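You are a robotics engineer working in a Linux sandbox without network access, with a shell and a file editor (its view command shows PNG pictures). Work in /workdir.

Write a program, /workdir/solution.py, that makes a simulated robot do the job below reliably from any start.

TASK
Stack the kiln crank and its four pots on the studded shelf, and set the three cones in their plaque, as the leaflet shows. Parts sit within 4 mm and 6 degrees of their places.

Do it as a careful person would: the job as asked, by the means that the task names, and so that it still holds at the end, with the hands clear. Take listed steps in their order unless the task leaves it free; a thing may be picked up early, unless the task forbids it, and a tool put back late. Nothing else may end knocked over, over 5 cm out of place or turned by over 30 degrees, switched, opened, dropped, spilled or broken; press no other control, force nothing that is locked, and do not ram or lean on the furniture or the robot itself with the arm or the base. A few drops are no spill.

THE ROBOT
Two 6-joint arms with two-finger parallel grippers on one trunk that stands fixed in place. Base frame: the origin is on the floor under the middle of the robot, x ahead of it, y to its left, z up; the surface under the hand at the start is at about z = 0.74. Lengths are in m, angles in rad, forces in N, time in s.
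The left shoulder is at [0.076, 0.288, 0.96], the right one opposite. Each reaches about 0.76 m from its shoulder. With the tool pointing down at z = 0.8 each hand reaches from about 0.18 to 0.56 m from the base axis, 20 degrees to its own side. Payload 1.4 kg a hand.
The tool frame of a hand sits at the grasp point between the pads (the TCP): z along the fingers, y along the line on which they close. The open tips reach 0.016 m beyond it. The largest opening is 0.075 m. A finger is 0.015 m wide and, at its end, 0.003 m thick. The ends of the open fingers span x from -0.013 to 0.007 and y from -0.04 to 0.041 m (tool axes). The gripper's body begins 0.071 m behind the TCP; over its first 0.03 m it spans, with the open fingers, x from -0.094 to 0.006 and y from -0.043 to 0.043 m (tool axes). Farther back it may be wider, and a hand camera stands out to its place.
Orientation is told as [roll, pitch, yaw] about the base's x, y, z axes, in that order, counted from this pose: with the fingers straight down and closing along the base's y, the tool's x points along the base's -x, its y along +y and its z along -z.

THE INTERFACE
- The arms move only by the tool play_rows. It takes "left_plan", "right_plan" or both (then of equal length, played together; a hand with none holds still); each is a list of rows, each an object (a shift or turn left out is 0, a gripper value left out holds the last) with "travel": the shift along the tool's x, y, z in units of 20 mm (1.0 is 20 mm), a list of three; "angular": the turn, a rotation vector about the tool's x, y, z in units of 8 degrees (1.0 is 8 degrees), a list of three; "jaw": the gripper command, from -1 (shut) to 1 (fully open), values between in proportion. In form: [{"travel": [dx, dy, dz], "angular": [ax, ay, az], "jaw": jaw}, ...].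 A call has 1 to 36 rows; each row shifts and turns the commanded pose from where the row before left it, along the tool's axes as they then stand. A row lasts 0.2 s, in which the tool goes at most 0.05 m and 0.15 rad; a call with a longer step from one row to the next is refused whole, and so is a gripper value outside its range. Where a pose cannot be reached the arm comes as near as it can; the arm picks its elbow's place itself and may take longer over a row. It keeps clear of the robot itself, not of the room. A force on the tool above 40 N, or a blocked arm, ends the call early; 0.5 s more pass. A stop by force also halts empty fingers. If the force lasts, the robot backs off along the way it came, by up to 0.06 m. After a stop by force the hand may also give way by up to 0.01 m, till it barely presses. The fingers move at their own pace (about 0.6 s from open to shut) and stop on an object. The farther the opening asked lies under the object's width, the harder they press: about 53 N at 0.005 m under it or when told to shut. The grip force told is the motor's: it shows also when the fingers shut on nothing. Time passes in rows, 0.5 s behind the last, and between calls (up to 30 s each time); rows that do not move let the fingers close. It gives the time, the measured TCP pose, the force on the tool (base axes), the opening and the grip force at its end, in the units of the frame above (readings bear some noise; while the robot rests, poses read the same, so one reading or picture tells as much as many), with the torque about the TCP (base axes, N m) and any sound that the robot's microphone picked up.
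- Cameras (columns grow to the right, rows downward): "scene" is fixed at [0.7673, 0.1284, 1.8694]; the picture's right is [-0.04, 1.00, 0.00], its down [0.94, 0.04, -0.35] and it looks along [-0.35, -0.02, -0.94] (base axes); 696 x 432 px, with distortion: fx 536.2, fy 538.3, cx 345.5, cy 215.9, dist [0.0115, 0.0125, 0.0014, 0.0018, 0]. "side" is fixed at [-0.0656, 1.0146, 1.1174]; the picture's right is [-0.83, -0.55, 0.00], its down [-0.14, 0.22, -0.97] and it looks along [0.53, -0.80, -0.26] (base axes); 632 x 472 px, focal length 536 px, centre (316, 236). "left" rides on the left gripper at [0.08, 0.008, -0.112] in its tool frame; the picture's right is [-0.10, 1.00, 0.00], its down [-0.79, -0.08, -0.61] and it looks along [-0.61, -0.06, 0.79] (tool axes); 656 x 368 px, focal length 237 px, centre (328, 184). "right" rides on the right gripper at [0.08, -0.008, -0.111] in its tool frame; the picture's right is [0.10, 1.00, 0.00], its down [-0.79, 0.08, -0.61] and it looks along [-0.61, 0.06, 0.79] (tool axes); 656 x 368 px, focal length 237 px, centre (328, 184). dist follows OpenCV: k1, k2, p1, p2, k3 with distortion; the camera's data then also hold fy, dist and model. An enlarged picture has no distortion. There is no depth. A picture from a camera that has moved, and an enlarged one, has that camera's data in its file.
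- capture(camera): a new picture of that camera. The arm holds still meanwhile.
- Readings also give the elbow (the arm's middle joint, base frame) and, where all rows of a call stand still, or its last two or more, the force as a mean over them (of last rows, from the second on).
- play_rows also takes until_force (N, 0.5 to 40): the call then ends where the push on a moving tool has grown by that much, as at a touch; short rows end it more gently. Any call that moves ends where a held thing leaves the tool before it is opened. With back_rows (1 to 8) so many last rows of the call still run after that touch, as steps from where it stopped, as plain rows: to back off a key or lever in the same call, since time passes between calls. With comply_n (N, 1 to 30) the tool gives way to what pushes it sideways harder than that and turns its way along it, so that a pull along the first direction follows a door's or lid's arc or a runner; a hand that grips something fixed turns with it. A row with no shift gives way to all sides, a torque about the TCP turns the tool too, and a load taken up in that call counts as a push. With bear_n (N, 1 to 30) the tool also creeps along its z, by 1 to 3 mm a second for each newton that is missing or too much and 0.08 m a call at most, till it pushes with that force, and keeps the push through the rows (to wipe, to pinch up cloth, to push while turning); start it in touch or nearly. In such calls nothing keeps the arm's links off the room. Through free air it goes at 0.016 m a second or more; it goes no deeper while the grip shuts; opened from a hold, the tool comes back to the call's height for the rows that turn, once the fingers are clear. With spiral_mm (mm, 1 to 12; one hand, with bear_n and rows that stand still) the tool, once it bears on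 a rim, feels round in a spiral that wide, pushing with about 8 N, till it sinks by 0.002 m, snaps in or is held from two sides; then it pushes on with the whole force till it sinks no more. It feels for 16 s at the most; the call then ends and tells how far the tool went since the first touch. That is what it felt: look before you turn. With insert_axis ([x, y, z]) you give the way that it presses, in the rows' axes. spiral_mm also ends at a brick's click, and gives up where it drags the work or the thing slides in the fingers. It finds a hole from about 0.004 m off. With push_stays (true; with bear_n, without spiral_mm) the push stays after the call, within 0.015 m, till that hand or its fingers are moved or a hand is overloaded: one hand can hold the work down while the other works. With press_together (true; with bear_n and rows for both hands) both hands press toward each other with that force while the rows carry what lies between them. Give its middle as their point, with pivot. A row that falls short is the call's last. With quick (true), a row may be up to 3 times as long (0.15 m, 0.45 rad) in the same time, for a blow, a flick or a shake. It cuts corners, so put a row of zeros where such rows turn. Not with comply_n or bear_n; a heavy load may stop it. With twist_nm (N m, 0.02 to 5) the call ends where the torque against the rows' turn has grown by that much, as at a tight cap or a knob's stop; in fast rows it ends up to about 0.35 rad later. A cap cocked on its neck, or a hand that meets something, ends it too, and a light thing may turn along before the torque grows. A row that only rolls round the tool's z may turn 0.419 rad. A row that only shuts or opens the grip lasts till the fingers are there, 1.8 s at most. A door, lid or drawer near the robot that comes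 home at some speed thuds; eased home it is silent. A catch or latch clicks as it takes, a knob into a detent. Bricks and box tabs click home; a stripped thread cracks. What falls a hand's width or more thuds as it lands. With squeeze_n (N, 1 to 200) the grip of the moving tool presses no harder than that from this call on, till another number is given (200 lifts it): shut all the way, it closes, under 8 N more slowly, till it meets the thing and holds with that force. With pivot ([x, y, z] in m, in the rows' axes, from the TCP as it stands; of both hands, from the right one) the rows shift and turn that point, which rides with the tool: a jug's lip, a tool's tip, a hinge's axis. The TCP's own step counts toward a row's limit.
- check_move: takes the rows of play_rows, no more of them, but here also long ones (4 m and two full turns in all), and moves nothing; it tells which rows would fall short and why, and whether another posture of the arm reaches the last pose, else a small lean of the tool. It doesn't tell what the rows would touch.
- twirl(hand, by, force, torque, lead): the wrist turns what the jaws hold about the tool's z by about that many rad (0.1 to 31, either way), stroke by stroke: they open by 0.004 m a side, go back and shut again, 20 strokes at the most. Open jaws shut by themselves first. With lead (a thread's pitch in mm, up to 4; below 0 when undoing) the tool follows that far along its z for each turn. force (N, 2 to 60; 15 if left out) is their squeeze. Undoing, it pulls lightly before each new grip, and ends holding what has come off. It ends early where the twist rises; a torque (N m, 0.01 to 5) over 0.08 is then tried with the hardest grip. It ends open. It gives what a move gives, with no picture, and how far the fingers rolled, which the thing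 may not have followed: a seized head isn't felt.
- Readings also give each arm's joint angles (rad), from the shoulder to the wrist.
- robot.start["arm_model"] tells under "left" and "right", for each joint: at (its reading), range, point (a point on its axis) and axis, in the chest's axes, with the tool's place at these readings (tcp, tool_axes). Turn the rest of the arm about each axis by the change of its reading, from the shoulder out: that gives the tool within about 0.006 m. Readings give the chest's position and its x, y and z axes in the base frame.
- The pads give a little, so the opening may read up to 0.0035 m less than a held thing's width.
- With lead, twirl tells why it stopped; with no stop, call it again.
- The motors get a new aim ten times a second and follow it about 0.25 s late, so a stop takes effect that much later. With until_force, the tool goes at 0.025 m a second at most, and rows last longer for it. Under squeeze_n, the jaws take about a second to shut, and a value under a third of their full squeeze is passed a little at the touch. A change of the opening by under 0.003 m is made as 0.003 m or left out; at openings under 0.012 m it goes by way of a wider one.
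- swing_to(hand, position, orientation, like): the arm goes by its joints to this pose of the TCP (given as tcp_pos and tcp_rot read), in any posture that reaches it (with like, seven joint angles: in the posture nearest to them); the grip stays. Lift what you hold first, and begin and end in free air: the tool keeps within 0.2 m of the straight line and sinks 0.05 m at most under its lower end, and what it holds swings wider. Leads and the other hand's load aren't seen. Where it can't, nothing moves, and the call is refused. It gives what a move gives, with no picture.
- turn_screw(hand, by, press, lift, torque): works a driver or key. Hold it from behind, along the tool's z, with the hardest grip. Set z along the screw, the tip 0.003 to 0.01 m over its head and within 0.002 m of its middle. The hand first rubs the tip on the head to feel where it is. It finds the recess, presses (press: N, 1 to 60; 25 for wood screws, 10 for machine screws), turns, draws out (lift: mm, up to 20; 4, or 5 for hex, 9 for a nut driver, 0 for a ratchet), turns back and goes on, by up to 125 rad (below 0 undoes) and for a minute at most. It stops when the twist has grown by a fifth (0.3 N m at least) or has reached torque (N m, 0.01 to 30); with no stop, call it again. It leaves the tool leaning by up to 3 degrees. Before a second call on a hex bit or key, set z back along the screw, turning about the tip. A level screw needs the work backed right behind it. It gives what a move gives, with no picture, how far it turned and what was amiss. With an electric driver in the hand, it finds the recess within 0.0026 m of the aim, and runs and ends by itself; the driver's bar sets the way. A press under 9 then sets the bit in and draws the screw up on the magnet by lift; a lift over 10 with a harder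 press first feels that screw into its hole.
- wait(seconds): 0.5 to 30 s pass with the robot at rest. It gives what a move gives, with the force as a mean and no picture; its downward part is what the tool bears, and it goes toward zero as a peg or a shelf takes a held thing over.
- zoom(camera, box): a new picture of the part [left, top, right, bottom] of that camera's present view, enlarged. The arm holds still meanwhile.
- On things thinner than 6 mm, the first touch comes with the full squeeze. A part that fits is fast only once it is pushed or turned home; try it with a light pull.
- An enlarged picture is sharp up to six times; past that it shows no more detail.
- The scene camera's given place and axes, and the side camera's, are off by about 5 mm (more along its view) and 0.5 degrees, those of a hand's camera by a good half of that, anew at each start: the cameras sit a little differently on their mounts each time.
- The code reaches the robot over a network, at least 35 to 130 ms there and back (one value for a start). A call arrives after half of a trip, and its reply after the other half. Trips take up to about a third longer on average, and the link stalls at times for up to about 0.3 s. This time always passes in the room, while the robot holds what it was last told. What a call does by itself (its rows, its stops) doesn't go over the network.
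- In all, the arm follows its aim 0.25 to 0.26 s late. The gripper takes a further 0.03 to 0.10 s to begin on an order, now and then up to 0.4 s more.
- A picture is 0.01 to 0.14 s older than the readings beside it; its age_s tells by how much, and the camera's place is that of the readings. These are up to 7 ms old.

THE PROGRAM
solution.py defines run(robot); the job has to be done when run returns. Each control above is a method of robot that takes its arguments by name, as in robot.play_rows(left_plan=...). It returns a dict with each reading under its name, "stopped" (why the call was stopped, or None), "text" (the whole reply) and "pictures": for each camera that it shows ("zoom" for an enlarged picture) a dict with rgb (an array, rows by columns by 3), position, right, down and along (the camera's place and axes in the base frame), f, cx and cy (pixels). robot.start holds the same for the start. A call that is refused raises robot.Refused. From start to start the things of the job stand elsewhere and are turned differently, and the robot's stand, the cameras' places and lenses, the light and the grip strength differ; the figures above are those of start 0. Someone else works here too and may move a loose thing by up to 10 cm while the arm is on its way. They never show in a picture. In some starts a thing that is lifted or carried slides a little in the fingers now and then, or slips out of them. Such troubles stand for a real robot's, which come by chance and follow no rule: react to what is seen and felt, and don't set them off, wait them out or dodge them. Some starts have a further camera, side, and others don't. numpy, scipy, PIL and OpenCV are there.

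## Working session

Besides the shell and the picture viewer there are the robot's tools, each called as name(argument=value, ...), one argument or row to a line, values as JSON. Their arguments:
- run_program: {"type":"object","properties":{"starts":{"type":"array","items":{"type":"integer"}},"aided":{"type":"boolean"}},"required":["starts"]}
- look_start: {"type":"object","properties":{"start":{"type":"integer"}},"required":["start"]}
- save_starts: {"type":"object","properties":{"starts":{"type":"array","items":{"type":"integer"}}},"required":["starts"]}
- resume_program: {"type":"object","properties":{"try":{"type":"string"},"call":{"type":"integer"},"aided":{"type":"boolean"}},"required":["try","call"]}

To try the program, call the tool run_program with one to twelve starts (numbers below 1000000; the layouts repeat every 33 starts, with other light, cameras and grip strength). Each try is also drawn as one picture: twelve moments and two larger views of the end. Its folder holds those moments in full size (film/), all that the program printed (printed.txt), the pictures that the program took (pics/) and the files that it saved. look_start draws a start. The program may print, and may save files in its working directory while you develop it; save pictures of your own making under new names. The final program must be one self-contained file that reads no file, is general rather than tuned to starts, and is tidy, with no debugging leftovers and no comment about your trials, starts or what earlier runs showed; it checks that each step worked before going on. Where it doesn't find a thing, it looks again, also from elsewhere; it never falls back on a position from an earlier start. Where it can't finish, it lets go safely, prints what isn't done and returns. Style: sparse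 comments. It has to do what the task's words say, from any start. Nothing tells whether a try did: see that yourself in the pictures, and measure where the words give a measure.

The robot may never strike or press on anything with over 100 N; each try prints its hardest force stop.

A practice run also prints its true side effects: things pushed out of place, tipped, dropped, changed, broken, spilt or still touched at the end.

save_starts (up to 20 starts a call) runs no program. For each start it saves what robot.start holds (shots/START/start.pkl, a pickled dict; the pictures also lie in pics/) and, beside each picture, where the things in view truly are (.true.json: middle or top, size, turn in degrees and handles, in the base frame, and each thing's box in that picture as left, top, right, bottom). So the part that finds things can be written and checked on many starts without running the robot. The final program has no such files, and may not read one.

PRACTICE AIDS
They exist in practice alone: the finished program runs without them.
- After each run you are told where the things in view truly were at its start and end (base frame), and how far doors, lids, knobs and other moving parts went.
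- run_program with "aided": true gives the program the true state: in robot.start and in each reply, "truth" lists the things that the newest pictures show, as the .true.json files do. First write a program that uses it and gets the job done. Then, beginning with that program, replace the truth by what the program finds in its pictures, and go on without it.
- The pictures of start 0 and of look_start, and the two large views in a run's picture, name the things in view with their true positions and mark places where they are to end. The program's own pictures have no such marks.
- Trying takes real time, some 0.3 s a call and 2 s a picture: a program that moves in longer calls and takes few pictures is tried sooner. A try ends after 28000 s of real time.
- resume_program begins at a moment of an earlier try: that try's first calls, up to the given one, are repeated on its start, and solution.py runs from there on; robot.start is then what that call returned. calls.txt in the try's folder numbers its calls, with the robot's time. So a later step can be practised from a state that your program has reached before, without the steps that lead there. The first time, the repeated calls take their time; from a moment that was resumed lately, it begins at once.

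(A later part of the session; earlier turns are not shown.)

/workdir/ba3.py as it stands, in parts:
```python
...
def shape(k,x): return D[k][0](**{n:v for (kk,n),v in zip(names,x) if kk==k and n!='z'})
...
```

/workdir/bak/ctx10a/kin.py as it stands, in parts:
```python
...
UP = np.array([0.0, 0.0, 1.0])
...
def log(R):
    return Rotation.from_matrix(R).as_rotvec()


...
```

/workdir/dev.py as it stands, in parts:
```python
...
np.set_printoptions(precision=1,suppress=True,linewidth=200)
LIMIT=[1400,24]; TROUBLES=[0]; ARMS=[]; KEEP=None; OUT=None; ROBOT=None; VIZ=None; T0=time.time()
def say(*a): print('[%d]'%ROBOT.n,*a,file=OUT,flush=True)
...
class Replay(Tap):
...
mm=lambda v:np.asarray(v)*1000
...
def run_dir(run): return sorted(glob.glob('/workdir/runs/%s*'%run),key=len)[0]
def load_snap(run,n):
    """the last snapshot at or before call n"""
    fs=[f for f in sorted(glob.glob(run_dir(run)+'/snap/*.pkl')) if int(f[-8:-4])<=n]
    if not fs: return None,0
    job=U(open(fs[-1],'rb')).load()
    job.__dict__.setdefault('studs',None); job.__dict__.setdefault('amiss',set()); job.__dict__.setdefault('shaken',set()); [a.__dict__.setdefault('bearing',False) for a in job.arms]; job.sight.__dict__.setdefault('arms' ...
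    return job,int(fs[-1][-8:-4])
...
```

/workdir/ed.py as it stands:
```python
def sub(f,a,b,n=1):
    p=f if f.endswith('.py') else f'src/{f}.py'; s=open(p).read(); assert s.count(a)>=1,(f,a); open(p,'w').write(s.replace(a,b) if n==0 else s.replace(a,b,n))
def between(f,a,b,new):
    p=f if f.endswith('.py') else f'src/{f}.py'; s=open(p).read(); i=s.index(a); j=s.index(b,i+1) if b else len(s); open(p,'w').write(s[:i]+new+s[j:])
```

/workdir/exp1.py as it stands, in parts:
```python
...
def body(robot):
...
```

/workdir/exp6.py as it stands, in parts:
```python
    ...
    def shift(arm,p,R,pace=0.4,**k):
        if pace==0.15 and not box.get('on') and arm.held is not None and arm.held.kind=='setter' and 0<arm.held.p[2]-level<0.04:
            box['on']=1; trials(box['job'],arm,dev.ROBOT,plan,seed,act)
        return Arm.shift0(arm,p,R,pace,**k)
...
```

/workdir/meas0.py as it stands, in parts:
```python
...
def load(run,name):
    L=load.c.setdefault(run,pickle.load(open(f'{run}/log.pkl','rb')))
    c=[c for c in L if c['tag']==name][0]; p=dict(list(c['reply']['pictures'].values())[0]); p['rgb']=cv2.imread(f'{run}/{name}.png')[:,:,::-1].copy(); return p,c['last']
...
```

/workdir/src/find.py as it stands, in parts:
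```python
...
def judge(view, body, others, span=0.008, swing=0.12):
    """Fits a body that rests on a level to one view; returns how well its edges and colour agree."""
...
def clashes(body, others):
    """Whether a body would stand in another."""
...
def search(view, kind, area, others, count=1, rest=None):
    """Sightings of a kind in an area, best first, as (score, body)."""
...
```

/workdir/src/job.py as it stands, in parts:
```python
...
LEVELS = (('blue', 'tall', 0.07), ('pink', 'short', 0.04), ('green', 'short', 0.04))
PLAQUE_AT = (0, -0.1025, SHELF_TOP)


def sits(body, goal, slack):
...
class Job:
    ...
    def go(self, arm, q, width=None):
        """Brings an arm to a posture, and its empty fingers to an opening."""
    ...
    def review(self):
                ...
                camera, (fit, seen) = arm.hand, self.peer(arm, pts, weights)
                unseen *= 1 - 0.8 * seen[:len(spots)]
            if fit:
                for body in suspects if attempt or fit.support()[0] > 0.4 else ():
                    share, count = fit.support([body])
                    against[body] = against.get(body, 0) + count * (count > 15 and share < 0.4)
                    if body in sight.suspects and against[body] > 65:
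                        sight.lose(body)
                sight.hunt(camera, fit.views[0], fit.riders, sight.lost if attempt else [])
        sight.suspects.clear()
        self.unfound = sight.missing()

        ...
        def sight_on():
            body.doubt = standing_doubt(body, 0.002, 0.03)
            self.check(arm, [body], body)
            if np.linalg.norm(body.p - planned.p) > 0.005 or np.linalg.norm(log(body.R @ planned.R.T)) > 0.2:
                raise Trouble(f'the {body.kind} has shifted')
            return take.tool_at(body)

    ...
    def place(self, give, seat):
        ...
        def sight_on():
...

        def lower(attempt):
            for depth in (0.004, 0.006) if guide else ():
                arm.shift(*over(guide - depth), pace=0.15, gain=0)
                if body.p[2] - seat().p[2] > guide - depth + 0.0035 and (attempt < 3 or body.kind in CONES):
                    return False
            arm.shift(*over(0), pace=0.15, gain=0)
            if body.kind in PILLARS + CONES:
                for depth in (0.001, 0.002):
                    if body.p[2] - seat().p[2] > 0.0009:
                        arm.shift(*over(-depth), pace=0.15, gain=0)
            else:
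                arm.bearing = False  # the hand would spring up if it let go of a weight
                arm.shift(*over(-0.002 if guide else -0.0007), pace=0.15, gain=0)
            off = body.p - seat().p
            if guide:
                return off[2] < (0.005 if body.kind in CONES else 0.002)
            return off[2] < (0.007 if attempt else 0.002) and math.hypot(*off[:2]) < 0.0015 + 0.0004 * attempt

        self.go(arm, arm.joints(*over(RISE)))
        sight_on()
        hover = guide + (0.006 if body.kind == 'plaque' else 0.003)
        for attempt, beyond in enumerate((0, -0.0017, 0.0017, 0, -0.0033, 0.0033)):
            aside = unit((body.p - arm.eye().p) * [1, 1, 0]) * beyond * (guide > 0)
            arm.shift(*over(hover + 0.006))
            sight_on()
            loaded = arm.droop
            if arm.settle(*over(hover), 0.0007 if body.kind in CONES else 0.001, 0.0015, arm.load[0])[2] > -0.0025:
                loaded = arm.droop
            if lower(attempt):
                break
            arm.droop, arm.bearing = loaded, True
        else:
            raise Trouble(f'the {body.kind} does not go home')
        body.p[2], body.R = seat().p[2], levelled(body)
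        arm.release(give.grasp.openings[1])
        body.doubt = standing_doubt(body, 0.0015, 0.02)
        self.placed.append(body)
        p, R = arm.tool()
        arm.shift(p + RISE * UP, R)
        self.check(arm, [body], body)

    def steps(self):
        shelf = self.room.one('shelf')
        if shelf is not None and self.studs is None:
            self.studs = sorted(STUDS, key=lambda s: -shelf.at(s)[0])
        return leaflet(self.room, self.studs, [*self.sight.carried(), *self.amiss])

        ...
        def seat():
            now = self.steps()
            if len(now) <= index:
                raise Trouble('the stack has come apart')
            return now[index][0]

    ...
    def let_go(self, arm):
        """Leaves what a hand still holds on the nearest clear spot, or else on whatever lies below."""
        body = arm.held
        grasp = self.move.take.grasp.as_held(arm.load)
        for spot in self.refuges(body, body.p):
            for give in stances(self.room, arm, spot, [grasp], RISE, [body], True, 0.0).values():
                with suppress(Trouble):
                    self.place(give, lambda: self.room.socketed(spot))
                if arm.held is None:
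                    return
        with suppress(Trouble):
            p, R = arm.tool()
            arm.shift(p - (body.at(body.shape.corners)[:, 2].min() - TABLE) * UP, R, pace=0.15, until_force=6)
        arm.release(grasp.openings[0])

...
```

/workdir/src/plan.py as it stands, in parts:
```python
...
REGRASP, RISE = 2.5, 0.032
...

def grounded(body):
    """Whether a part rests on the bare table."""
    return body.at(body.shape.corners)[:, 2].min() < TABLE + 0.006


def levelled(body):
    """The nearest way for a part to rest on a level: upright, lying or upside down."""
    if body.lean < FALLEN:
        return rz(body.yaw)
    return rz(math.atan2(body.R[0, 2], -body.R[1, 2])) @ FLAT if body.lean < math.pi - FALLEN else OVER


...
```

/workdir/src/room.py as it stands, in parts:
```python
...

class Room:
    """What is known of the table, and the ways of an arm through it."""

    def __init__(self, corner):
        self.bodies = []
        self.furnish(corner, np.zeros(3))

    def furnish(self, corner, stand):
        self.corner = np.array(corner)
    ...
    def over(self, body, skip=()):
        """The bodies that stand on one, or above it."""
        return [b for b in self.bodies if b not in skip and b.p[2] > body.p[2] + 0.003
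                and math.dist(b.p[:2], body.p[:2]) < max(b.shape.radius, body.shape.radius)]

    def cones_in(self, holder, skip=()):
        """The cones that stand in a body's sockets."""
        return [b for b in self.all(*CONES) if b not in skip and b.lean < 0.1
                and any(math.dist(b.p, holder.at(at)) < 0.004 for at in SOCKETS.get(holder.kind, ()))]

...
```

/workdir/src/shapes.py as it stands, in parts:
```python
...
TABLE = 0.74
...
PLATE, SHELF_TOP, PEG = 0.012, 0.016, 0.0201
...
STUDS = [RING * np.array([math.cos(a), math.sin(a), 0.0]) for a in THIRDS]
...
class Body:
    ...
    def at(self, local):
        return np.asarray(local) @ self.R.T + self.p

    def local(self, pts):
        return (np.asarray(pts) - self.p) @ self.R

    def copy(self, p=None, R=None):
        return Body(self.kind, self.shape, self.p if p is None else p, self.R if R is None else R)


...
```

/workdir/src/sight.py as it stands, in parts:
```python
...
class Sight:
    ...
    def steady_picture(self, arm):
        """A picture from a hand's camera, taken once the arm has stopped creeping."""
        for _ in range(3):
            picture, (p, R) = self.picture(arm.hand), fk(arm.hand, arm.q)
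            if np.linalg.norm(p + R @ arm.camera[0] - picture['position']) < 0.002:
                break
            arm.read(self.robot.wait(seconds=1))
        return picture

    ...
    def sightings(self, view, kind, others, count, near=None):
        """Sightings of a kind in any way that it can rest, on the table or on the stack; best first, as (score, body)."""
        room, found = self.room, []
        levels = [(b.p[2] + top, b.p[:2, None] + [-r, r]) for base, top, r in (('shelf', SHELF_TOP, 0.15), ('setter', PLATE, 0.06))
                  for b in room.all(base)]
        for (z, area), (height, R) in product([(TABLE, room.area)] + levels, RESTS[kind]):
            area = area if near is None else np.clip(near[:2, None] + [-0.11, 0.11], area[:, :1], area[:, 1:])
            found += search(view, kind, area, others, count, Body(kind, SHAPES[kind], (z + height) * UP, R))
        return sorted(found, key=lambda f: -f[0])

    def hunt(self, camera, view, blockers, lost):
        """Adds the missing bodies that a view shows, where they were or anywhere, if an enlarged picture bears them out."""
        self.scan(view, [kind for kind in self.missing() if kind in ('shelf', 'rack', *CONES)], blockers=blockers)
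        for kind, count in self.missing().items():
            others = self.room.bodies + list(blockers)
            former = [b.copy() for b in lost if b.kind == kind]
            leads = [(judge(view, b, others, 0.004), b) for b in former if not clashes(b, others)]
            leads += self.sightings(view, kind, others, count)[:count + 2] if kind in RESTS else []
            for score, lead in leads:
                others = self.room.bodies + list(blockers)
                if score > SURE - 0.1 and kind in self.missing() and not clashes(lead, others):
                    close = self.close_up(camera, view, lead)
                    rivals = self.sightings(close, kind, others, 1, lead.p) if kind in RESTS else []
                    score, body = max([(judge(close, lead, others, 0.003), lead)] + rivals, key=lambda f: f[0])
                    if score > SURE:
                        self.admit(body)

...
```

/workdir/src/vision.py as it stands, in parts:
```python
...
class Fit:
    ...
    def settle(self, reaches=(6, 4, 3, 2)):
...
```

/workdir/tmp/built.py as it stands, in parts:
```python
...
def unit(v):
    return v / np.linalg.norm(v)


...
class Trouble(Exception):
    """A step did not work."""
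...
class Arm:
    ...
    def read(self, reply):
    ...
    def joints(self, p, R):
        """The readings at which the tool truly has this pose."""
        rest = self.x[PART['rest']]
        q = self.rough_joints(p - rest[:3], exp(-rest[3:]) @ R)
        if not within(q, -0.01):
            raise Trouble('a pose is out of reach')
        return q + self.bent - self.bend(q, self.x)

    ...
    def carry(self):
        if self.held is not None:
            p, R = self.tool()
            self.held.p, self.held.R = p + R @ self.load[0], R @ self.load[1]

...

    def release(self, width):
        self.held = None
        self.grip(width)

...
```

```bash
cd /workdir && cat > setr.py <<'EOF'
import re,sys,glob
for d in [d for a in sys.argv[1:] for d in sorted(glob.glob('runs/%s*'%a))]:
    L=open(d+'/out.txt').read().split('\n'); 
    for i,l in enumerate(L):
        if 'PLACED setter' in l:
            j=i
            while 'release at' not in L[j]: j-=1
            k=j
            while 'settle' not in L[k]: k-=1
            ms=[re.search(r'miss \[([^\]]*)\]',x)[1].split() for x in L[k+1:j] if 'shift miss' in x]
            s=re.search(r'settle \[([^\]]*)\]',L[k])[1].split()
            z=re.search(r'release at \[([^\]]*)\]',L[j])[1].split()[2]
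            print(d[5:].ljust(12),z[:3],' '.join(s).ljust(16),'|',' | '.join(' '.join(m).ljust(14) for m in ms))
EOF
python setr.py 023 024 | grep -v " 7[34]. "
```

```text
023_start13  826 0.4 0.6 -0.7     | -0.6 0.7 -0.6  | -0.1 0.5 0.1   | -0.8 0.8 -1.5  | -0.2 1. -2.1  
023_start13  878 -0.2 -0. 1.2     | 1.3 -0.6 2.2   | -0.3 0.8 -0.3  | 0.8 0.3 -1.    | 0.4 0.6 -1.4  
023_start13  930 0.7 -0. 0.6      | 0.1 0.2 -0.4   | -0. 0.1 0.8    | 0. 0.2 -0.8    | -0.2 0.6 -1.4 
023_start4   826 0.5 -0.4 -0.3    | -0.7 0.2 -1.7  | -0.9 1.3 -1.3  | 0.1 0.9 -0.5   | -0.4 0.1 -1.1 
023_start4   878 0.2 0.1 0.9      | -0.4 -0.1 -1.4 | -0.3 0. 0.3    | -0.7 0.4 -1.2  | 0.4 0.4 -2.4  
023_start4   930 -0. 0.1 -1.2     | 0.2 1.3 0.1    | 0.1 2.4 0.6    | -0.5 1.9 -1.2  | -0.2 1. -2.6  
024_start11  826 -0.1 -0.5 0.4    | -0.5 0.2 0.9   | -0.9 0.6 -1.8  | -0.5 0.7 -0.   | -0.1 0.8 -1.3 
024_start11  878 0.3 -0.8 1.1     | -0.3 -0.4 -1.3 | 0.8 0.2 2.     | 0.2 0.4 -0.7   | 0.4 1. -2.    
024_start11  930 0.4 0.3 -0.5     | 0.6 -0. -0.2   | 0.8 -0. 2.6    | -0.8 0. -1.4   | -0.7 0. -2.8  
024_start12  826 0.7 0.3 0.4      | -0.4 0.4 -1.7  | 0.2 0.1 0.2    | 0.3 -0.1 0.1   | 0. 0. -1.4    
024_start12  878 -0.3 -0.8 1.4    | 1. -0.5 -0.1   | 1.1 -0.4 1.    | 0.5 -0.3 -2.3  | 0.7 0.3 -1.3  
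024_start12  930 -0.3 -0.7 0.2    | -0.8 -0.2 -0.5 | -0.1 -0.6 1.3  | -0.9 0.2 -1.3  | -0.3 0.7 -2.8 
024_start14  826 0.4 0.5 0.6      | 0.1 -0.3 -1.5  | 0. -1.1 -0.6   | -0.4 -1. -0.9  | -0.2 -0. -1.6 
024_start14  878 0.2 -0.8 0.9     | -0.3 -1.5 -0.4 | 0.1 -0.6 -0.1  | -0.5 -0.3 -0.8 | -0.2 -0. -1.9 
024_start14  930 -0.3 -0.2 -0.8   | 0.3 -0.3 1.7   | -0. -0.3 1.9   | -0.5 -0.5 -1.  | -0.3 0.1 -2.  
024_start15  826 -0.2 0.5 -0.5    | 0.5 0.2 0.7    | 0.6 0.2 -1.3   | 0. 0.3 -0.3    | 0.4 0.2 -1.3  
024_start15  878 -0.7 0.3 -0.5    | 0.4 -0.3 2.6   | 0.1 -0.2 1.7   | -0.6 0.5 -0.7  | -0.1 1.1 -1.7 
024_start15  930 0.2 -0.2 -0.     | 0.2 -0.1 0.2   | -0.4 -0.2 -0.8 | -0.8 -0.5 -0.8 | 0.4 -1.2 -1.3 
024_start16  826 0. -0.1 -0.3     | -0.3 0.3 -1.3  | -0. 0.2 -0.5   | 0.2 0.2 -0.5   | 0.1 0.6 -2.   
024_start16  878 -0.8 0. -1.1     | -0.6 -0.4 -0.1 | -0.7 -0.4 -0.3 | -0.1 -0.3 -0.9 | -0.4 -0.4 -2.5
024_start17  826 -0.2 -0.2 -0.2   | 0.2 -0.6 0.1   | -0.2 -0.1 0.2  | -0. -0.1 -0.6  | -0.4 0.4 -1.6 
024_start17  878 -0.2 0.8 1.3     | -0.1 0.7 0.3   | -0.4 0.3 -1.4  | -0.6 0.2 -1.8  | -0.2 0.3 -2.3 
024_start17  930 -0.2 -0. 0.5     | 0.2 -0.1 -1.1  | 0.2 0.4 2.7    | -0.6 1.4 -0.4  | 0. 1.1 -1.4   
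024_start18  826 -0.3 -0.1 -1.    | -1.1 -0.9 -1.1 | -0.9 -1. -0.4  | -0.7 -0.9 -0.9 | -0.8 0.1 -2.  
024_start18  878 0.5 0.1 -0.4     | 0.1 0.2 -0.9   | 0.2 0. -0.3    | 0.4 0.2 -0.4   | 0.2 0.1 -1.7  
024_start18  930 0.2 0.3 0.7      | -0.3 0.2 -2.3  | -0.4 -0.2 -3.1 | -0.3 0.1 -2.2  | 0. 0.2 -1.8   
024_start20  826 -0.2 0.4 -0.5    | -0.6 0.3 -3.   | -0.9 -0.1 -1.8 | -1.3 -0. -0.6  | -0.9 -0.3 -2.1
024_start20  878 0.3 0.5 -0.8     | -0.7 0.4 -1.3  | -0.3 0.5 0.8   | -0.1 0.5 -0.1  | -0.2 0.2 -1.8 
024_start20  930 -0. 0.6 0.9      | -0.2 0.2 0.4   | -0.4 0.2 0.8   | -0.3 0.4 -0.2  | -0.2 1.1 -1.8 
024_start21  826 0.8 0.2 -0.3     | 0.2 0.2 -0.6   | -0.2 0.3 0.3   | -0.8 0.5 -0.6  | -0.1 0.5 -2.  
024_start21  878 -0.1 -0.5 -0.8   | 0.2 0.7 -1.2   | -0.2 1.2 -0.3  | 0.2 0.9 -0.2   | 0.1 1.2 -2.6  
024_start21  930 0.2 1. -0.5      | 0.5 0.3 1.8    | 0.4 0.3 -0.    | 0. 0.4 -0.6    | 0.8 -0.4 -1.  
024_start22  826 0.4 0.9 0.5      | 0.4 0.8 -0.7   | -0.5 0.8 -1.4  | -0.1 0.4 -1.2  | -0.3 0.8 -1.1 
024_start22  878 -0.2 1. -0.5     | 0.5 0.6 -0.2   | 0. 0.5 -1.     | -1. 0.9 -0.4   | -0.4 0.3 -1.4 
024_start22  930 -0.6 0.2 0.1     | -0.2 0.2 0.1   | -0.2 0.3 -1.4  | -0.7 0.5 -1.1  | -0. -0.1 -2.3 
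```

```bash
cd /workdir && grep -l "slipped out" runs/*/out.txt | while read f; do echo $f; grep -A400 "slipped out" $f | grep -E "slipped|FOUND|LOST|TROUBLE|PICK" | head -6 | cut -c1-140; done; cat drops.py; cat ed.py
```

```text
runs/027_start16/out.txt
[380] TROUBLE the setter has slipped out
[381] LOST setter [567.9 154.6 894.2]
[393] FOUND setter [563.9 160.5 894.2] lean 1
[397] LOST pink [564.4 157.7 838. ]
[399] LOST setter [563.9 160.5 894.2]
[402] LOST short [635.3 163.5 838. ]
# dev only: lets chosen parts fall during the carry, to practise the recovery
import sys; sys.path.insert(0,'/workdir')
import dev; from dev import *
def run(robot,odds,most=3,resume=None):
    rng=np.random.default_rng(int(abs(robot.start['right_tcp_pos'][0])*1e4)+int(abs(robot.start['left_tcp_pos'][1])*1e4)); st={'n':0,'armed':None}
    if not hasattr(Arm,'play0'): Arm.play0=Arm.play; Job.deliver0=Job.deliver
    def deliver(job,arm,index):
        st['armed']=arm.held if st['n']<most and not grounded(job.move.goal) and rng.random()<odds.get(arm.held.kind,0) and arm.held not in st else None
        return Job.deliver0(job,arm,index)
    def play(arm,aims,**o):
        if aims and arm.held is not None and arm.held is st['armed']:
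            st['armed']=None; st['n']+=1; st[arm.held]=1
            Arm.play0(arm,aims[:max(1,int(len(aims)*rng.uniform(0.1,0.65)))],**o); say('DROP',arm.held.kind,mm(arm.held.p))
            w=arm.width; arm.grip(min(w+0.02,OPEN)); arm.grip(0); arm.stopped='dev drop'
            return
        return Arm.play0(arm,aims,**o)
    Arm.play=play; Job.deliver=deliver
    dev.main(robot,resume=resume)
def sub(f,a,b,n=1):
    p=f if f.endswith('.py') else f'src/{f}.py'; s=open(p).read(); assert s.count(a)>=1,(f,a); open(p,'w').write(s.replace(a,b) if n==0 else s.replace(a,b,n))
def between(f,a,b,new):
    p=f if f.endswith('.py') else f'src/{f}.py'; s=open(p).read(); i=s.index(a); j=s.index(b,i+1) if b else len(s); open(p,'w').write(s[:i]+new+s[j:])
```

```bash
cd /workdir && grep -h TROUBLE runs/01[5-9]*/out.txt runs/02[3-6]*/out.txt | sed 's/^\[[0-9]*\] //' | cut -c1-110 | sort | uniq -c | sort -rn | head -40; grep -l "left the\|has left\|no longer" runs/*/out.txt
```

```text
     20 TROUBLE no blue was found
     12 TROUBLE the left arm has no free way
     11 TROUBLE the setter is not where it was
     11 TROUBLE no arm can bring the short to its place
      9 TROUBLE no arm can bring the pink to its place
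      9 TROUBLE no arm can bring a short part to its place
      8 TROUBLE there is no place for the plaque
      8 TROUBLE the stack has come apart
      7 TROUBLE the red has shifted
      6 TROUBLE the purple does not go home
      6 TROUBLE no arm can bring the red to its place
      6 TROUBLE a pose is out of reach
      5 TROUBLE there is no place for the teal
      4 TROUBLE the teal does not go home
      4 TROUBLE the short is not where it was
      4 TROUBLE no pink was found
      3 TROUBLE the red is not where it was
      3 TROUBLE the plaque has slid in the fingers
      3 TROUBLE the pink is not where it was
      2 TROUBLE the yellow is not where it was
      2 TROUBLE the tall is not where it was
      2 TROUBLE the red does not go home
      2 TROUBLE the purple has shifted
      2 TROUBLE the plaque has shifted
      2 TROUBLE the left arm was stopped: stopped in row 4 (left hand): the held thing left the tool; the commanded po
      2 TROUBLE the blue is not where it was
      1 TROUBLE the teal has shifted
      1 TROUBLE the short has slid in the fingers
      1 TROUBLE the short has shifted
      1 TROUBLE the right arm was stopped: stopped in row 3 (right hand): the force on the tool changed by as much as 
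      1 TROUBLE the right arm was stopped: stopped in row 12 (right hand): the held thing left the tool; the commanded
      1 TROUBLE the red has slid in the fingers
      1 TROUBLE the rack is not where it was
      1 TROUBLE the left camera does not show what was expected
      1 TROUBLE the left arm was stopped: stopped in row 6 (left hand): the held thing left the tool; the commanded po
      1 TROUBLE the left arm was stopped: stopped in row 17 (left hand): the held thing left the tool; the commanded p
      1 TROUBLE the left arm was stopped: stopped in row 1 (left hand): the force on the tool passed its limit at 40 N
      1 TROUBLE the fingers closed to 0.000 m on the setter
      1 TROUBLE the fingers closed to 0.000 m on the pink
runs/015_start1/out.txt
runs/018_start19/out.txt
runs/018_start7/out.txt
runs/018_start8/out.txt
runs/024_start20/out.txt
```

```bash
cd /workdir && for r in 015_start1 018_start19 018_start7 018_start8 024_start20; do echo $r; grep -A400 "TROUBLE.*left the tool" runs/$r/out.txt | grep -E "FOUND|LOST|TROUBLE|PICK" | head -5 | cut -c1-140; done
```

```text
015_start1
[545] TROUBLE the left arm was stopped: stopped in row 4 (left hand): the held thing left the tool; the commanded pose is now the measured o
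[547] PICK plaque left [323.7 123.2 740. ] -> [407.   91.4 756. ] tilt 30 pt [-14.   0.   9.] cost 2.1+6.5
[581] PICK red right [ 358.9 -165.7  745.1] -> [411.  118.3 761.1] tilt 41 pt [ 0.  -1.5 42. ] cost 0.1+0.1
[598] LOST yellow [511.  88. 942.]
[598] FOUND yellow [517.4  83.1 942. ] lean 0
018_start19
[207] TROUBLE the right arm was stopped: stopped in row 12 (right hand): the held thing left the tool; the commanded pose is now the measure
[208] LOST pink [553.1 -83.8 807. ]
[220] FOUND pink [ 583.1 -154.7  768.1] lean 90
[223] PICK pink right [ 582.9 -154.9  768.1] -> [ 378. -190.  740.] tilt 40 pt [ 0.  0. 17.] cost 1.2+0.7
[254] PICK pink left [ 379.  -191.1  740. ] -> [580.5 127.5 838. ] tilt 41 pt [ 0.  0. 17.] cost 0.0+1.4
018_start7
[195] TROUBLE the left arm was stopped: stopped in row 6 (left hand): the held thing left the tool; the commanded pose is now the measured o
[196] LOST setter [411.4 452.2 806.7]
[198] FOUND setter [389.8 488.9 740. ] lean 0
[198] PICK setter left [389.8 488.9 740. ] -> [463.2 110.8 826. ] tilt 0 pt [ 0. 44.  6.] cost 0.5+0.1
[228] PICK pink right [ 394.3 -377.5  740. ] -> [463.4 111.1 838. ] tilt 41 pt [ 0.  0. 17.] cost 0.0+1.4
018_start8
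[469] TROUBLE the left arm was stopped: stopped in row 17 (left hand): the held thing left the tool; the commanded pose is now the measured 
[470] LOST setter [482.6 490.8 834.7]
[472] FOUND setter [451.4 471.8 740. ] lean 0
[472] PICK setter left [451.4 471.8 740. ] -> [495.9 142.7 930. ] tilt 35 pt [ 0. 44.  6.] cost 0.5+0.0
[502] PICK yellow left [ 385.7 -121.8  740. ] -> [495.6 142.  942. ] tilt 28 pt [ 0.   0.  23.5] cost 0.5+0.3
024_start20
[312] TROUBLE the left arm was stopped: stopped in row 4 (left hand): the held thing left the tool; the commanded pose is now the measured o
[313] LOST setter [510.1 415.5 775.9]
[325] FOUND setter [511.6 415.4 740. ] lean 0
[325] PICK setter left [439.2 625.6 740. ] -> [501.5 168.8 878. ] tilt 20 pt [ 0. 44.  6.] cost 0.6+0.2
[357] PICK green right [ 505.4 -290.3  740. ] -> [501.5 168.5 890. ] tilt 54 pt [ 0.  0. 17.] cost 0.0+1.8
```

```bash
cd /workdir && mkdir -p bak/ctx11a && cp src/*.py bak/ctx11a/ && python - <<'EOF'
from ed import *
between('job',"        def lower(attempt):","        body.p[2], body.R = seat().p[2], levelled(body)",'''        def lower(attempt):
            for depth in (0.004, 0.006) if guide else ():
                arm.shift(*over(guide - depth), pace=0.15, gain=0)
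                if body.p[2] - seat().p[2] > guide - depth + 0.0035 and (attempt < 3 or body.kind in CONES):
                    return
            arm.shift(*over(0), pace=0.15, gain=0)
            for depth in (0.001, 0.002) if guide or body.kind in PILLARS else ():
                if body.p[2] - seat().p[2] > 0.0009:
                    arm.shift(*over(-depth), pace=0.15, gain=0)
            if body.kind not in PILLARS + CONES:
                arm.bearing = False  # the hand would spring up if it let go of a weight
                arm.shift(*over(-0.002 if guide else -0.0007), pace=0.15, gain=0)
            if guide and body.kind == 'setter':
                arm.pause(1)

        def leeway(attempt):
            """How far over its place and how far beside it the part may be let go."""
            if not guide:
                return 0.007 if attempt else 0.002, 0.0015 + 0.0004 * attempt
            if body.kind == 'setter':
                return min(0.0012 + 0.0004 * attempt, 0.0025), 0.0012 + 0.0002 * attempt
            return 0.005 if body.kind in CONES else 0.002, 0.01

        self.go(arm, arm.joints(*over(RISE)))
        sight_on()
        hover, jams = guide + (0.006 if body.kind == 'plaque' else 0.003), 0
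        for attempt in range(6):
            aside = unit((body.p - arm.eye().p) * [1, 1, 0]) * GROPES[jams]
            arm.shift(*over(hover + 0.006))
            sight_on()
            loaded = arm.droop
            if arm.settle(*over(hover), 0.0007 if body.kind in CONES else 0.001, 0.0015, arm.load[0])[2] > -0.0025:
                loaded = arm.droop
            lower(attempt)
            off, (high, wide) = body.p - seat().p - aside, leeway(attempt)
            if off[2] < high and math.hypot(*off[:2]) < wide:
                break
            jams += guide > 0 and off[2] > max(high, 0.003)
            arm.droop, arm.bearing = loaded, True
        else:
            raise Trouble(f'the {body.kind} does not go home')
''')
sub('job',"PLAQUE_AT = (0, -0.1025, SHELF_TOP)\n","PLAQUE_AT = (0, -0.1025, SHELF_TOP)\nGROPES = (0, -0.0017, 0.0017, 0, -0.0033, 0.0033)  # aims along the line of sight for a part that catches\n")
sub('arm',"    def release(self, width):","""    def pause(self, seconds):
        self.read(self.robot.wait(seconds=seconds))
        self.carry()

    def release(self, width):""")
sub('sight',"arm.read(self.robot.wait(seconds=1))","arm.pause(1)")
# support test
sub('plan','''def grounded(body):
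    """Whether a part rests on the bare table."""
    return body.at(body.shape.corners)[:, 2].min() < TABLE + 0.006


''','')
sub('room','''class Room:''','''def lowest(body):
    return body.at(body.shape.corners)[:, 2].min()


def grounded(body):
    """Whether a part rests on the bare table."""
    return lowest(body) < TABLE + 0.006


class Room:''')
sub('room','''    def cones_in(self''','''    def bears(self, body):
        """Whether the table or a part of the stack lies right under a body."""
        feet = body.at(STUDS if body.kind == 'setter' else [body.shape.height / 2 * UP])
        feet[:, 2] = lowest(body) - 0.004
        return grounded(body) or any(solid.depth(b.local(feet)).min() < 0 for b in self.all('shelf', 'setter', *PILLARS)
                                     if b is not body for solid in b.shape.solids)

    def cones_in(self''')
sub('job',"(body.at(body.shape.corners)[:, 2].min() - TABLE)","(lowest(body) - TABLE)")
sub('sight',"        return sorted(found, key=lambda f: -f[0])\n\n    def hunt(self, camera, view, blockers, lost):\n        \"\"\"Adds the missing bodies that a view shows, where they were or anywhere, if an enlarged picture bears them out.\"\"\"",
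 "        return sorted((f for f in found if room.bears(f[1])), key=lambda f: -f[0])\n\n    def hunt(self, camera, view, blockers, guesses):\n        \"\"\"Adds the missing bodies that a view shows, at a guess or anywhere, if an enlarged picture bears them out.\"\"\"")
sub('sight',"""            former = [b.copy() for b in lost if b.kind == kind]
            leads = [(judge(view, b, others, 0.004), b) for b in former if not clashes(b, others)]""",
"""            likely = [b.copy() for b in guesses if b.kind == kind and self.room.bears(b) and not clashes(b, others)]
            leads = [(judge(view, b, others, 0.004), b) for b in likely]""")
sub('job',"sight.hunt(camera, fit.views[0], fit.riders, sight.lost if attempt else [])","""guesses = sight.lost + [goal for goal, part in self.steps() if part is None]
                sight.hunt(camera, fit.views[0], fit.riders, guesses if attempt else [])""")
EOF
grep -n "def at\|def local\|def copy" -A3 src/shapes.py | head -30; grep -n "former\|likely" src/sight.py; python - <<'EOF'
import sys; sys.path.insert(0,'/workdir')
import dev; from dev import *
dev.ROBOT=Replay(run_dir('024_start11')+'/log.pkl',10,0)
job,n=load_snap('024_start11',10000)
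for b in job.room.bodies: print(b.kind,mm(b.p),job.room.bears(b),job.room.bears(b.copy(b.p+0.012*UP)), job.room.bears(b.copy(b.p+[0.2,0,0])))
EOF
```

```text
285:    def at(self, local):
286-        return np.asarray(local) @ self.R.T + self.p
287-
288:    def local(self, pts):
289-        return (np.asarray(pts) - self.p) @ self.R
290-
291:    def copy(self, p=None, R=None):
292-        return Body(self.kind, self.shape, self.p if p is None else p, self.R if R is None else R)
293-
294-
156:            likely = [b.copy() for b in guesses if b.kind == kind and self.room.bears(b) and not clashes(b, others)]
157:            leads = [(judge(view, b, others, 0.004), b) for b in likely]
shelf [563.  198.8 740. ] True True True
setter [562.9 197.8 826. ] True True False
setter [564.2 198.9 930. ] True True False
setter [563.3 198.6 878. ] True True False
rack [334.5  33.1 740. ] True False True
plaque [459.5 195.5 756. ] True False False
pink [562.4 198.9 838. ] True False False
green [563.3 200.2 890. ] True False False
yellow [562.6 199.7 942. ] True False False
blue [562.8 198.  756. ] True False False
tall [525.  261.2 756. ] True True False
tall [527.9 134.9 756. ] True True False
tall [635.3 201.5 756. ] True True False
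short [636. 202. 838.] True True False
short [529.2 134.9 838. ] True True False
short [525.7 261.3 838. ] True True False
short [525.1 261.  890. ] True True False
short [530.1 134.5 890. ] True True False
short [636.6 202.1 890. ] True True False
red [460.1 223.9 761.1] False False False
teal [461.  195.4 761.1] False False False
purple [461.7 167.7 761.1] False False False
```

```bash
cd /workdir && cat > solution.py <<'EOF'
import sys; sys.path.insert(0,'/workdir')
import drops
def run(robot): drops.run(robot,{'tall':0.15,'short':0.12,'blue':0.1,'pink':0.1,'green':0.1,'yellow':0.1,'plaque':0.1},most=2)
EOF
sed -i 's/^LIMIT=\[1400,24\]/LIMIT=[1150,14]/' dev.py; python dev.py 024_start11 330 400 2>&1 | grep -E "TROUBLE|PICK|PLACED|Error|END|line" | head
```

```text
[333] PLACED short [0.4 0.8 0. ] vs shelf [-63.1 -35.2  98. ] yaw 0.0 t=4
[333] PICK setter left [574.  460.9 740. ] -> [563.4 199.5 878. ] tilt 35 pt [ 0. 44.  6.] cost 0.0+0.0
[362] PLACED setter [-1.6 -0.7  0. ] vs shelf [  0.4  -1.7 138. ] yaw 0.5 t=8
[367] PICK green left [ 373.4 -141.   740. ] -> [562.5 199.2 890. ] tilt 28 pt [ 0.  0. 17.] cost 0.0+1.4
[398] PLACED green [0.6 0.9 0. ] vs shelf [ -0.8   0.3 150. ] yaw 0.0 t=14
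[398] PICK short left [576.8 -26.4 740. ] -> [636.  201.6 890. ] tilt 46 pt [ 0.  0. 26.] cost 0.0+0.0
[401] END of replay capture capture
```

run_program(
  starts=[25,26,27,28,29,30],
  aided=true,
)

```text
start 25: the program ran to its end; ended at 1086 s after 623 calls; force stops 0; side effects: none; picture: runs/028_start25/film.png
truly, at the start (base frame, m): studded kiln shelf middle [0.453, 0.162, 0.752], turned -89.0 degrees; blue sake cup middle [0.582, -0.335, 0.768], turned 171.0 degrees; tall crank pillar middle [0.393, -0.305, 0.785], turned 85.0 degrees; tall crank pillar middle [0.319, -0.189, 0.785], turned 68.0 degrees; tall crank pillar middle [0.379, -0.235, 0.785], turned 0.0 degrees; three-armed setter middle [0.354, 0.369, 0.746], turned 5.0 degrees; pink ramekin middle [0.39, -0.158, 0.755], turned -97.0 degrees; short crank pillar middle [0.435, -0.058, 0.77], turned -1.0 degrees; short crank pillar middle [0.312, -0.131, 0.77], turned -101.0 degrees; short crank pillar middle [0.562, 0.024, 0.77], turned 169.0 degrees; three-armed setter middle [0.527, 0.373, 0.746], turned -88.0 degrees; green ramekin middle [0.527, -0.21, 0.755], turned -135.0 degrees; short crank pillar middle [0.255, -0.199, 0.77], turned 148.0 degrees; short crank pillar middle [0.267, -0.074, 0.77], turned -42.0 degrees; short crank pillar middle [0.286, 0.151, 0.77], turned 95.0 degrees; three-armed setter middle [0.423, 0.564, 0.746], turned -165.0 degrees
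truly, at the end (base frame, m): studded kiln shelf middle [0.453, 0.162, 0.752], turned -89.0 degrees; blue sake cup middle [0.474, 0.162, 0.784], turned -143.0 degrees; tall crank pillar middle [0.44, 0.1, 0.801], turned 130.0 degrees; tall crank pillar middle [0.547, 0.164, 0.801], turned 114.0 degrees; tall crank pillar middle [0.438, 0.225, 0.801], turned 31.0 degrees; three-armed setter middle [0.493, 0.162, 0.832], turned -89.0 degrees; pink ramekin middle [0.474, 0.161, 0.853], turned -96.0 degrees; short crank pillar middle [0.44, 0.1, 0.92], turned 30.0 degrees; short crank pillar middle [0.439, 0.225, 0.868], turned -69.0 degrees; short crank pillar middle [0.439, 0.225, 0.92], turned 155.0 degrees; three-armed setter middle [0.493, 0.162, 0.936], turned -90.0 degrees; green ramekin middle [0.475, 0.163, 0.905], turned -103.0 degrees; short crank pillar middle [0.546, 0.164, 0.92], turned -151.0 degrees; short crank pillar middle [0.547, 0.163, 0.868], turned 4.0 degrees; short crank pillar middle [0.44, 0.1, 0.868], turned 141.0 degrees; three-armed setter middle [0.467, 0.147, 0.884], turned 151.0 degrees
Setback: the left arm was stopped: dev drop
Setback: the left camera does not show what was expected
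Setback: the left camera does not show what was expected
Setback: the left camera does not show what was expected
Setback: the left camera does not show what was expected
Setback: the left camera does not show what was expected
Setback: the left camera does not show what was expected
Setback: the yellow is not where it was
Setback: the left camera does not show what was expected
Setback: the left camera does not show what was expected
Setback: the left camera does not show what was expected
Not done: the yellow part is not in its place, nor what follows it in the leaflet.

start 26: the program ran to its end; ended at 1722 s after 1000 calls; force stops 0; side effects: none; picture: runs/028_start26/film.png
truly, at the start (base frame, m): studded kiln shelf middle [0.432, 0.201, 0.752], turned -100.0 degrees; blue sake cup middle [0.44, -0.069, 0.768], turned -56.0 degrees; tall crank pillar middle [0.38, 0.031, 0.785], turned 35.0 degrees; tall crank pillar middle [0.512, -0.275, 0.785], turned 147.0 degrees; tall crank pillar middle [0.369, -0.033, 0.785], turned -87.0 degrees; three-armed setter middle [0.29, 0.419, 0.746], turned -92.0 degrees; pink ramekin middle [0.392, -0.271, 0.755], turned -97.0 degrees; short crank pillar middle [0.221, -0.045, 0.77], turned 61.0 degrees; short crank pillar middle [0.351, -0.124, 0.77], turned 57.0 degrees; short crank pillar middle [0.533, -0.056, 0.77], turned -19.0 degrees; three-armed setter middle [0.5, 0.424, 0.746], turned -85.0 degrees; green ramekin middle [0.265, -0.269, 0.755], turned -140.0 degrees; short crank pillar middle [0.51, 0.012, 0.77], turned -54.0 degrees; short crank pillar middle [0.409, -0.175, 0.77], turned -179.0 degrees; short crank pillar middle [0.324, 0.05, 0.77], turned 171.0 degrees;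 three-armed setter middle [0.39, 0.623, 0.746], turned -32.0 degrees
truly, at the end (base frame, m): studded kiln shelf middle [0.432, 0.201, 0.752], turned -100.0 degrees; blue sake cup middle [0.455, 0.196, 0.784], turned -37.0 degrees; tall crank pillar middle [0.525, 0.184, 0.801], turned 69.0 degrees; tall crank pillar middle [0.407, 0.143, 0.801], turned -164.0 degrees; tall crank pillar middle [0.43, 0.265, 0.801], turned -52.0 degrees; three-armed setter middle [0.443, 0.184, 0.936], turned 139.0 degrees; pink ramekin middle [0.455, 0.198, 0.853], turned -78.0 degrees; short crank pillar middle [0.407, 0.143, 0.92], turned 5.0 degrees; short crank pillar middle [0.43, 0.265, 0.868], turned 91.0 degrees; short crank pillar middle [0.43, 0.265, 0.92], turned 1.0 degrees; three-armed setter middle [0.473, 0.193, 0.832], turned -100.0 degrees; green ramekin middle [0.455, 0.198, 0.905], turned -75.0 degrees; short crank pillar middle [0.524, 0.185, 0.868], turned -19.0 degrees; short crank pillar middle [0.407, 0.142, 0.868], turned -145.0 degrees; short crank pillar middle [0.525, 0.185, 0.92], turned -179.0 degrees; three-armed setter middle [0.471, 0.194, 0.884], turned -101.0 degrees
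Setback: the left arm was stopped: dev drop
Done.

start 27: the program ran to its end; ended at 1450 s after 814 calls; force stops 0; side effects: none; picture: runs/028_start27/film.png
truly, at the start (base frame, m): studded kiln shelf middle [0.474, 0.061, 0.752], turned -94.0 degrees; blue sake cup middle [0.571, -0.398, 0.768], turned -129.0 degrees; tall crank pillar middle [0.318, -0.067, 0.785], turned 131.0 degrees; tall crank pillar middle [0.452, -0.18, 0.785], turned -144.0 degrees; tall crank pillar middle [0.579, -0.317, 0.785], turned 63.0 degrees; three-armed setter middle [0.351, 0.282, 0.746], turned -97.0 degrees; pink ramekin middle [0.301, -0.301, 0.755], turned 172.0 degrees; short crank pillar middle [0.518, -0.242, 0.77], turned 46.0 degrees; short crank pillar middle [0.569, -0.182, 0.77], turned -98.0 degrees; short crank pillar middle [0.284, 0.006, 0.77], turned 116.0 degrees; three-armed setter middle [0.535, 0.278, 0.746], turned -93.0 degrees; green ramekin middle [0.393, -0.33, 0.755], turned 131.0 degrees; short crank pillar middle [0.514, -0.33, 0.77], turned -92.0 degrees; short crank pillar middle [0.248, -0.108, 0.77], turned 111.0 degrees; short crank pillar middle [0.387, -0.426, 0.77], turned 60.0 degrees; three-armed setter middle [0.398, 0.5, 0.746], turned 81.0 degrees
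truly, at the end (base frame, m): studded kiln shelf middle [0.475, 0.061, 0.752], turned -94.0 degrees; blue sake cup middle [0.496, 0.06, 0.784], turned -88.0 degrees; tall crank pillar middle [0.568, 0.056, 0.801], turned 173.0 degrees; tall crank pillar middle [0.464, 0.124, 0.801], turned -117.0 degrees; tall crank pillar middle [0.457, 0.0, 0.801], turned 104.0 degrees; three-armed setter middle [0.488, 0.043, 0.884], turned 147.0 degrees; pink ramekin middle [0.498, 0.06, 0.853], turned 169.0 degrees; short crank pillar middle [0.465, 0.124, 0.92], turned 72.0 degrees; short crank pillar middle [0.458, -0.001, 0.92], turned -71.0 degrees; short crank pillar middle [0.569, 0.055, 0.868], turned 157.0 degrees; three-armed setter middle [0.516, 0.058, 0.936], turned -93.0 degrees; green ramekin middle [0.497, 0.06, 0.905], turned 169.0 degrees; short crank pillar middle [0.457, -0.001, 0.868], turned -51.0 degrees; short crank pillar middle [0.465, 0.124, 0.868], turned 156.0 degrees; short crank pillar middle [0.569, 0.055, 0.92], turned 70.0 degrees; three-armed setter middle [0.489, 0.075, 0.832], turned 27.0 degrees
Setback: the pink has slid in the fingers
Setback: the right arm was stopped: dev drop
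Setback: the right arm was stopped: dev drop
Done.

start 28: the program ran to its end; ended at 1496 s after 819 calls; force stops 0; side effects: none; picture: runs/028_start28/film.png
truly, at the start (base frame, m): studded kiln shelf middle [0.59, 0.151, 0.752], turned -90.0 degrees; blue sake cup middle [0.66, -0.245, 0.768], turned -37.0 degrees; tall crank pillar middle [0.552, -0.033, 0.785], turned -124.0 degrees; tall crank pillar middle [0.642, -0.036, 0.785], turned 17.0 degrees; tall crank pillar middle [0.529, -0.302, 0.785], turned 35.0 degrees; three-armed setter middle [0.456, 0.358, 0.746], turned -91.0 degrees; pink ramekin middle [0.468, -0.163, 0.755], turned -83.0 degrees; short crank pillar middle [0.674, -0.127, 0.77], turned -179.0 degrees; short crank pillar middle [0.398, 0.037, 0.77], turned -33.0 degrees; short crank pillar middle [0.4, 0.082, 0.77], turned -180.0 degrees; three-armed setter middle [0.623, 0.362, 0.746], turned -90.0 degrees; green ramekin middle [0.432, -0.299, 0.755], turned 33.0 degrees; short crank pillar middle [0.545, -0.098, 0.77], turned -165.0 degrees; short crank pillar middle [0.537, -0.253, 0.77], turned -108.0 degrees; short crank pillar middle [0.375, -0.083, 0.77], turned 16.0 degrees; three-armed setter middle [0.557, 0.582, 0.746], turned 92.0 degrees
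truly, at the end (base frame, m): studded kiln shelf middle [0.59, 0.151, 0.752], turned -90.0 degrees; blue sake cup middle [0.613, 0.152, 0.784], turned 97.0 degrees; tall crank pillar middle [0.576, 0.214, 0.801], turned -116.0 degrees; tall crank pillar middle [0.685, 0.152, 0.801], turned 32.0 degrees; tall crank pillar middle [0.577, 0.089, 0.801], turned 80.0 degrees; three-armed setter middle [0.63, 0.152, 0.832], turned -90.0 degrees; pink ramekin middle [0.614, 0.152, 0.853], turned -82.0 degrees; short crank pillar middle [0.578, 0.088, 0.868], turned -149.0 degrees; short crank pillar middle [0.686, 0.15, 0.92], turned 8.0 degrees; short crank pillar middle [0.577, 0.213, 0.868], turned -119.0 degrees; three-armed setter middle [0.632, 0.15, 0.884], turned -90.0 degrees; green ramekin middle [0.615, 0.15, 0.905], turned 92.0 degrees; short crank pillar middle [0.577, 0.212, 0.92], turned -150.0 degrees; short crank pillar middle [0.578, 0.088, 0.92], turned -81.0 degrees; short crank pillar middle [0.686, 0.151, 0.868], turned 61.0 degrees; three-armed setter middle [0.605, 0.165, 0.936], turned 30.0 degrees
Setback: the left arm was stopped: dev drop
Done.

start 29: the program ran to its end; ended at 790 s after 482 calls; force stops 0; side effects: crank pillar is still touched; picture: runs/028_start29/film.png
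truly, at the start (base frame, m): studded kiln shelf middle [0.48, 0.209, 0.752], turned -89.0 degrees; blue sake cup middle [0.276, -0.202, 0.768], turned -180.0 degrees; tall crank pillar middle [0.545, -0.006, 0.785], turned -169.0 degrees; tall crank pillar middle [0.431, -0.117, 0.785], turned -127.0 degrees; tall crank pillar middle [0.379, -0.07, 0.785], turned 41.0 degrees; three-armed setter middle [0.348, 0.404, 0.746], turned 179.0 degrees; pink ramekin middle [0.515, -0.157, 0.755], turned -157.0 degrees; short crank pillar middle [0.282, -0.042, 0.77], turned -157.0 degrees; short crank pillar middle [0.43, -0.067, 0.77], turned 66.0 degrees; short crank pillar middle [0.275, -0.126, 0.77], turned 61.0 degrees; three-armed setter middle [0.532, 0.434, 0.746], turned -90.0 degrees; green ramekin middle [0.407, -0.284, 0.755], turned -109.0 degrees; short crank pillar middle [0.429, 0.029, 0.77], turned 91.0 degrees; short crank pillar middle [0.428, -0.203, 0.77], turned -135.0 degrees; short crank pillar middle [0.503, -0.061, 0.77], turned 157.0 degrees; three-armed setter middle [0.463, 0.624, 0.746], turned -156.0 degrees
truly, at the end (base frame, m): studded kiln shelf middle [0.48, 0.209, 0.752], turned -89.0 degrees; blue sake cup middle [0.503, 0.209, 0.784], turned -133.0 degrees; tall crank pillar middle [0.574, 0.212, 0.801], turned -152.0 degrees; tall crank pillar middle [0.329, 0.554, 0.786], turned 48.0 degrees; tall crank pillar middle [0.468, 0.146, 0.801], turned 73.0 degrees; three-armed setter middle [0.348, 0.404, 0.746], turned 179.0 degrees; pink ramekin middle [0.515, -0.157, 0.755], turned -157.0 degrees; short crank pillar middle [0.282, -0.042, 0.77], turned -157.0 degrees; short crank pillar middle [0.43, -0.067, 0.77], turned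 66.0 degrees; short crank pillar middle [0.275, -0.126, 0.77], turned 61.0 degrees; three-armed setter middle [0.532, 0.434, 0.746], turned -90.0 degrees; green ramekin middle [0.407, -0.284, 0.755], turned -109.0 degrees; short crank pillar middle [0.429, 0.029, 0.77], turned 91.0 degrees; short crank pillar middle [0.428, -0.203, 0.77], turned -135.0 degrees; short crank pillar middle [0.503, -0.061, 0.77], turned 157.0 degrees; three-armed setter middle [0.463, 0.624, 0.746], turned -156.0 degrees
Setback: the left arm was stopped: dev drop
Setback: the tall does not go home
Setback: the tall has slid in the fingers
Setback: the tall has slid in the fingers
Setback: the tall has slid in the fingers
Setback: the tall has slid in the fingers
Setback: the tall has slid in the fingers
Setback: the tall has slid in the fingers
Setback: the tall has slid in the fingers
Setback: the tall has slid in the fingers
Setback: the tall has slid in the fingers
dev abort

start 30: the program ran to its end; ended at 1314 s after 679 calls; force stops 0; side effects: none; picture: runs/028_start30/film.png
truly, at the start (base frame, m): studded kiln shelf middle [0.54, 0.157, 0.752], turned -88.0 degrees; blue sake cup middle [0.562, -0.312, 0.768], turned 143.0 degrees; tall crank pillar middle [0.506, -0.181, 0.785], turned 156.0 degrees; tall crank pillar middle [0.469, -0.07, 0.785], turned 90.0 degrees; tall crank pillar middle [0.633, -0.268, 0.785], turned 95.0 degrees; three-armed setter middle [0.387, 0.362, 0.746], turned -95.0 degrees; pink ramekin middle [0.585, 0.002, 0.755], turned -76.0 degrees; short crank pillar middle [0.649, -0.009, 0.77], turned -179.0 degrees; short crank pillar middle [0.452, -0.251, 0.77], turned -100.0 degrees; short crank pillar middle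 [0.574, -0.066, 0.77], turned -136.0 degrees; three-armed setter middle [0.595, 0.357, 0.746], turned -90.0 degrees; green ramekin middle [0.586, -0.167, 0.755], turned 73.0 degrees; short crank pillar middle [0.456, -0.187, 0.77], turned -168.0 degrees; short crank pillar middle [0.525, -0.101, 0.77], turned -93.0 degrees; short crank pillar middle [0.345, 0.095, 0.77], turned -3.0 degrees; three-armed setter middle [0.517, 0.557, 0.746], turned -80.0 degrees
truly, at the end (base frame, m): studded kiln shelf middle [0.54, 0.157, 0.752], turned -88.0 degrees; blue sake cup middle [0.562, 0.158, 0.784], turned -155.0 degrees; tall crank pillar middle [0.529, 0.094, 0.801], turned 161.0 degrees; tall crank pillar middle [0.634, 0.159, 0.801], turned 112.0 degrees; tall crank pillar middle [0.525, 0.219, 0.801], turned 123.0 degrees; three-armed setter middle [0.476, 0.012, 0.757], turned -124.0 degrees; pink ramekin middle [0.576, 0.159, 0.853], turned -84.0 degrees; short crank pillar middle [0.606, 0.375, 0.753], turned 75.0 degrees; short crank pillar middle [0.414, 0.162, 0.753], turned 3.0 degrees; short crank pillar middle [0.526, 0.218, 0.869], turned -98.0 degrees; three-armed setter middle [0.6, 0.18, 0.875], turned -67.0 degrees; green ramekin middle [0.587, 0.163, 0.898], turned 142.0 degrees; short crank pillar middle [0.66, 0.008, 0.753], turned -18.0 degrees; short crank pillar middle [0.611, 0.062, 0.768], turned -58.0 degrees; short crank pillar middle [0.626, 0.204, 0.769], turned 158.0 degrees; three-armed setter middle [0.555, 0.141, 0.832], turned 152.0 degrees
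Setback: the right arm was stopped: dev drop
Setback: the left camera does not show what was expected
Setback: the setter is not where it was
Setback: the left camera does not show what was expected
Setback: the left camera does not show what was expected
Setback: the left camera does not show what was expected
Setback: the left camera does not show what was expected
Setback: the left camera does not show what was expected
Setback: the left camera does not show what was expected
Setback: the left camera does not show what was expected
Setback: the left camera does not show what was expected
Setback: the left camera does not show what was expected
Not done: the setter part is not in its place, nor what follows it in the leaflet.
```

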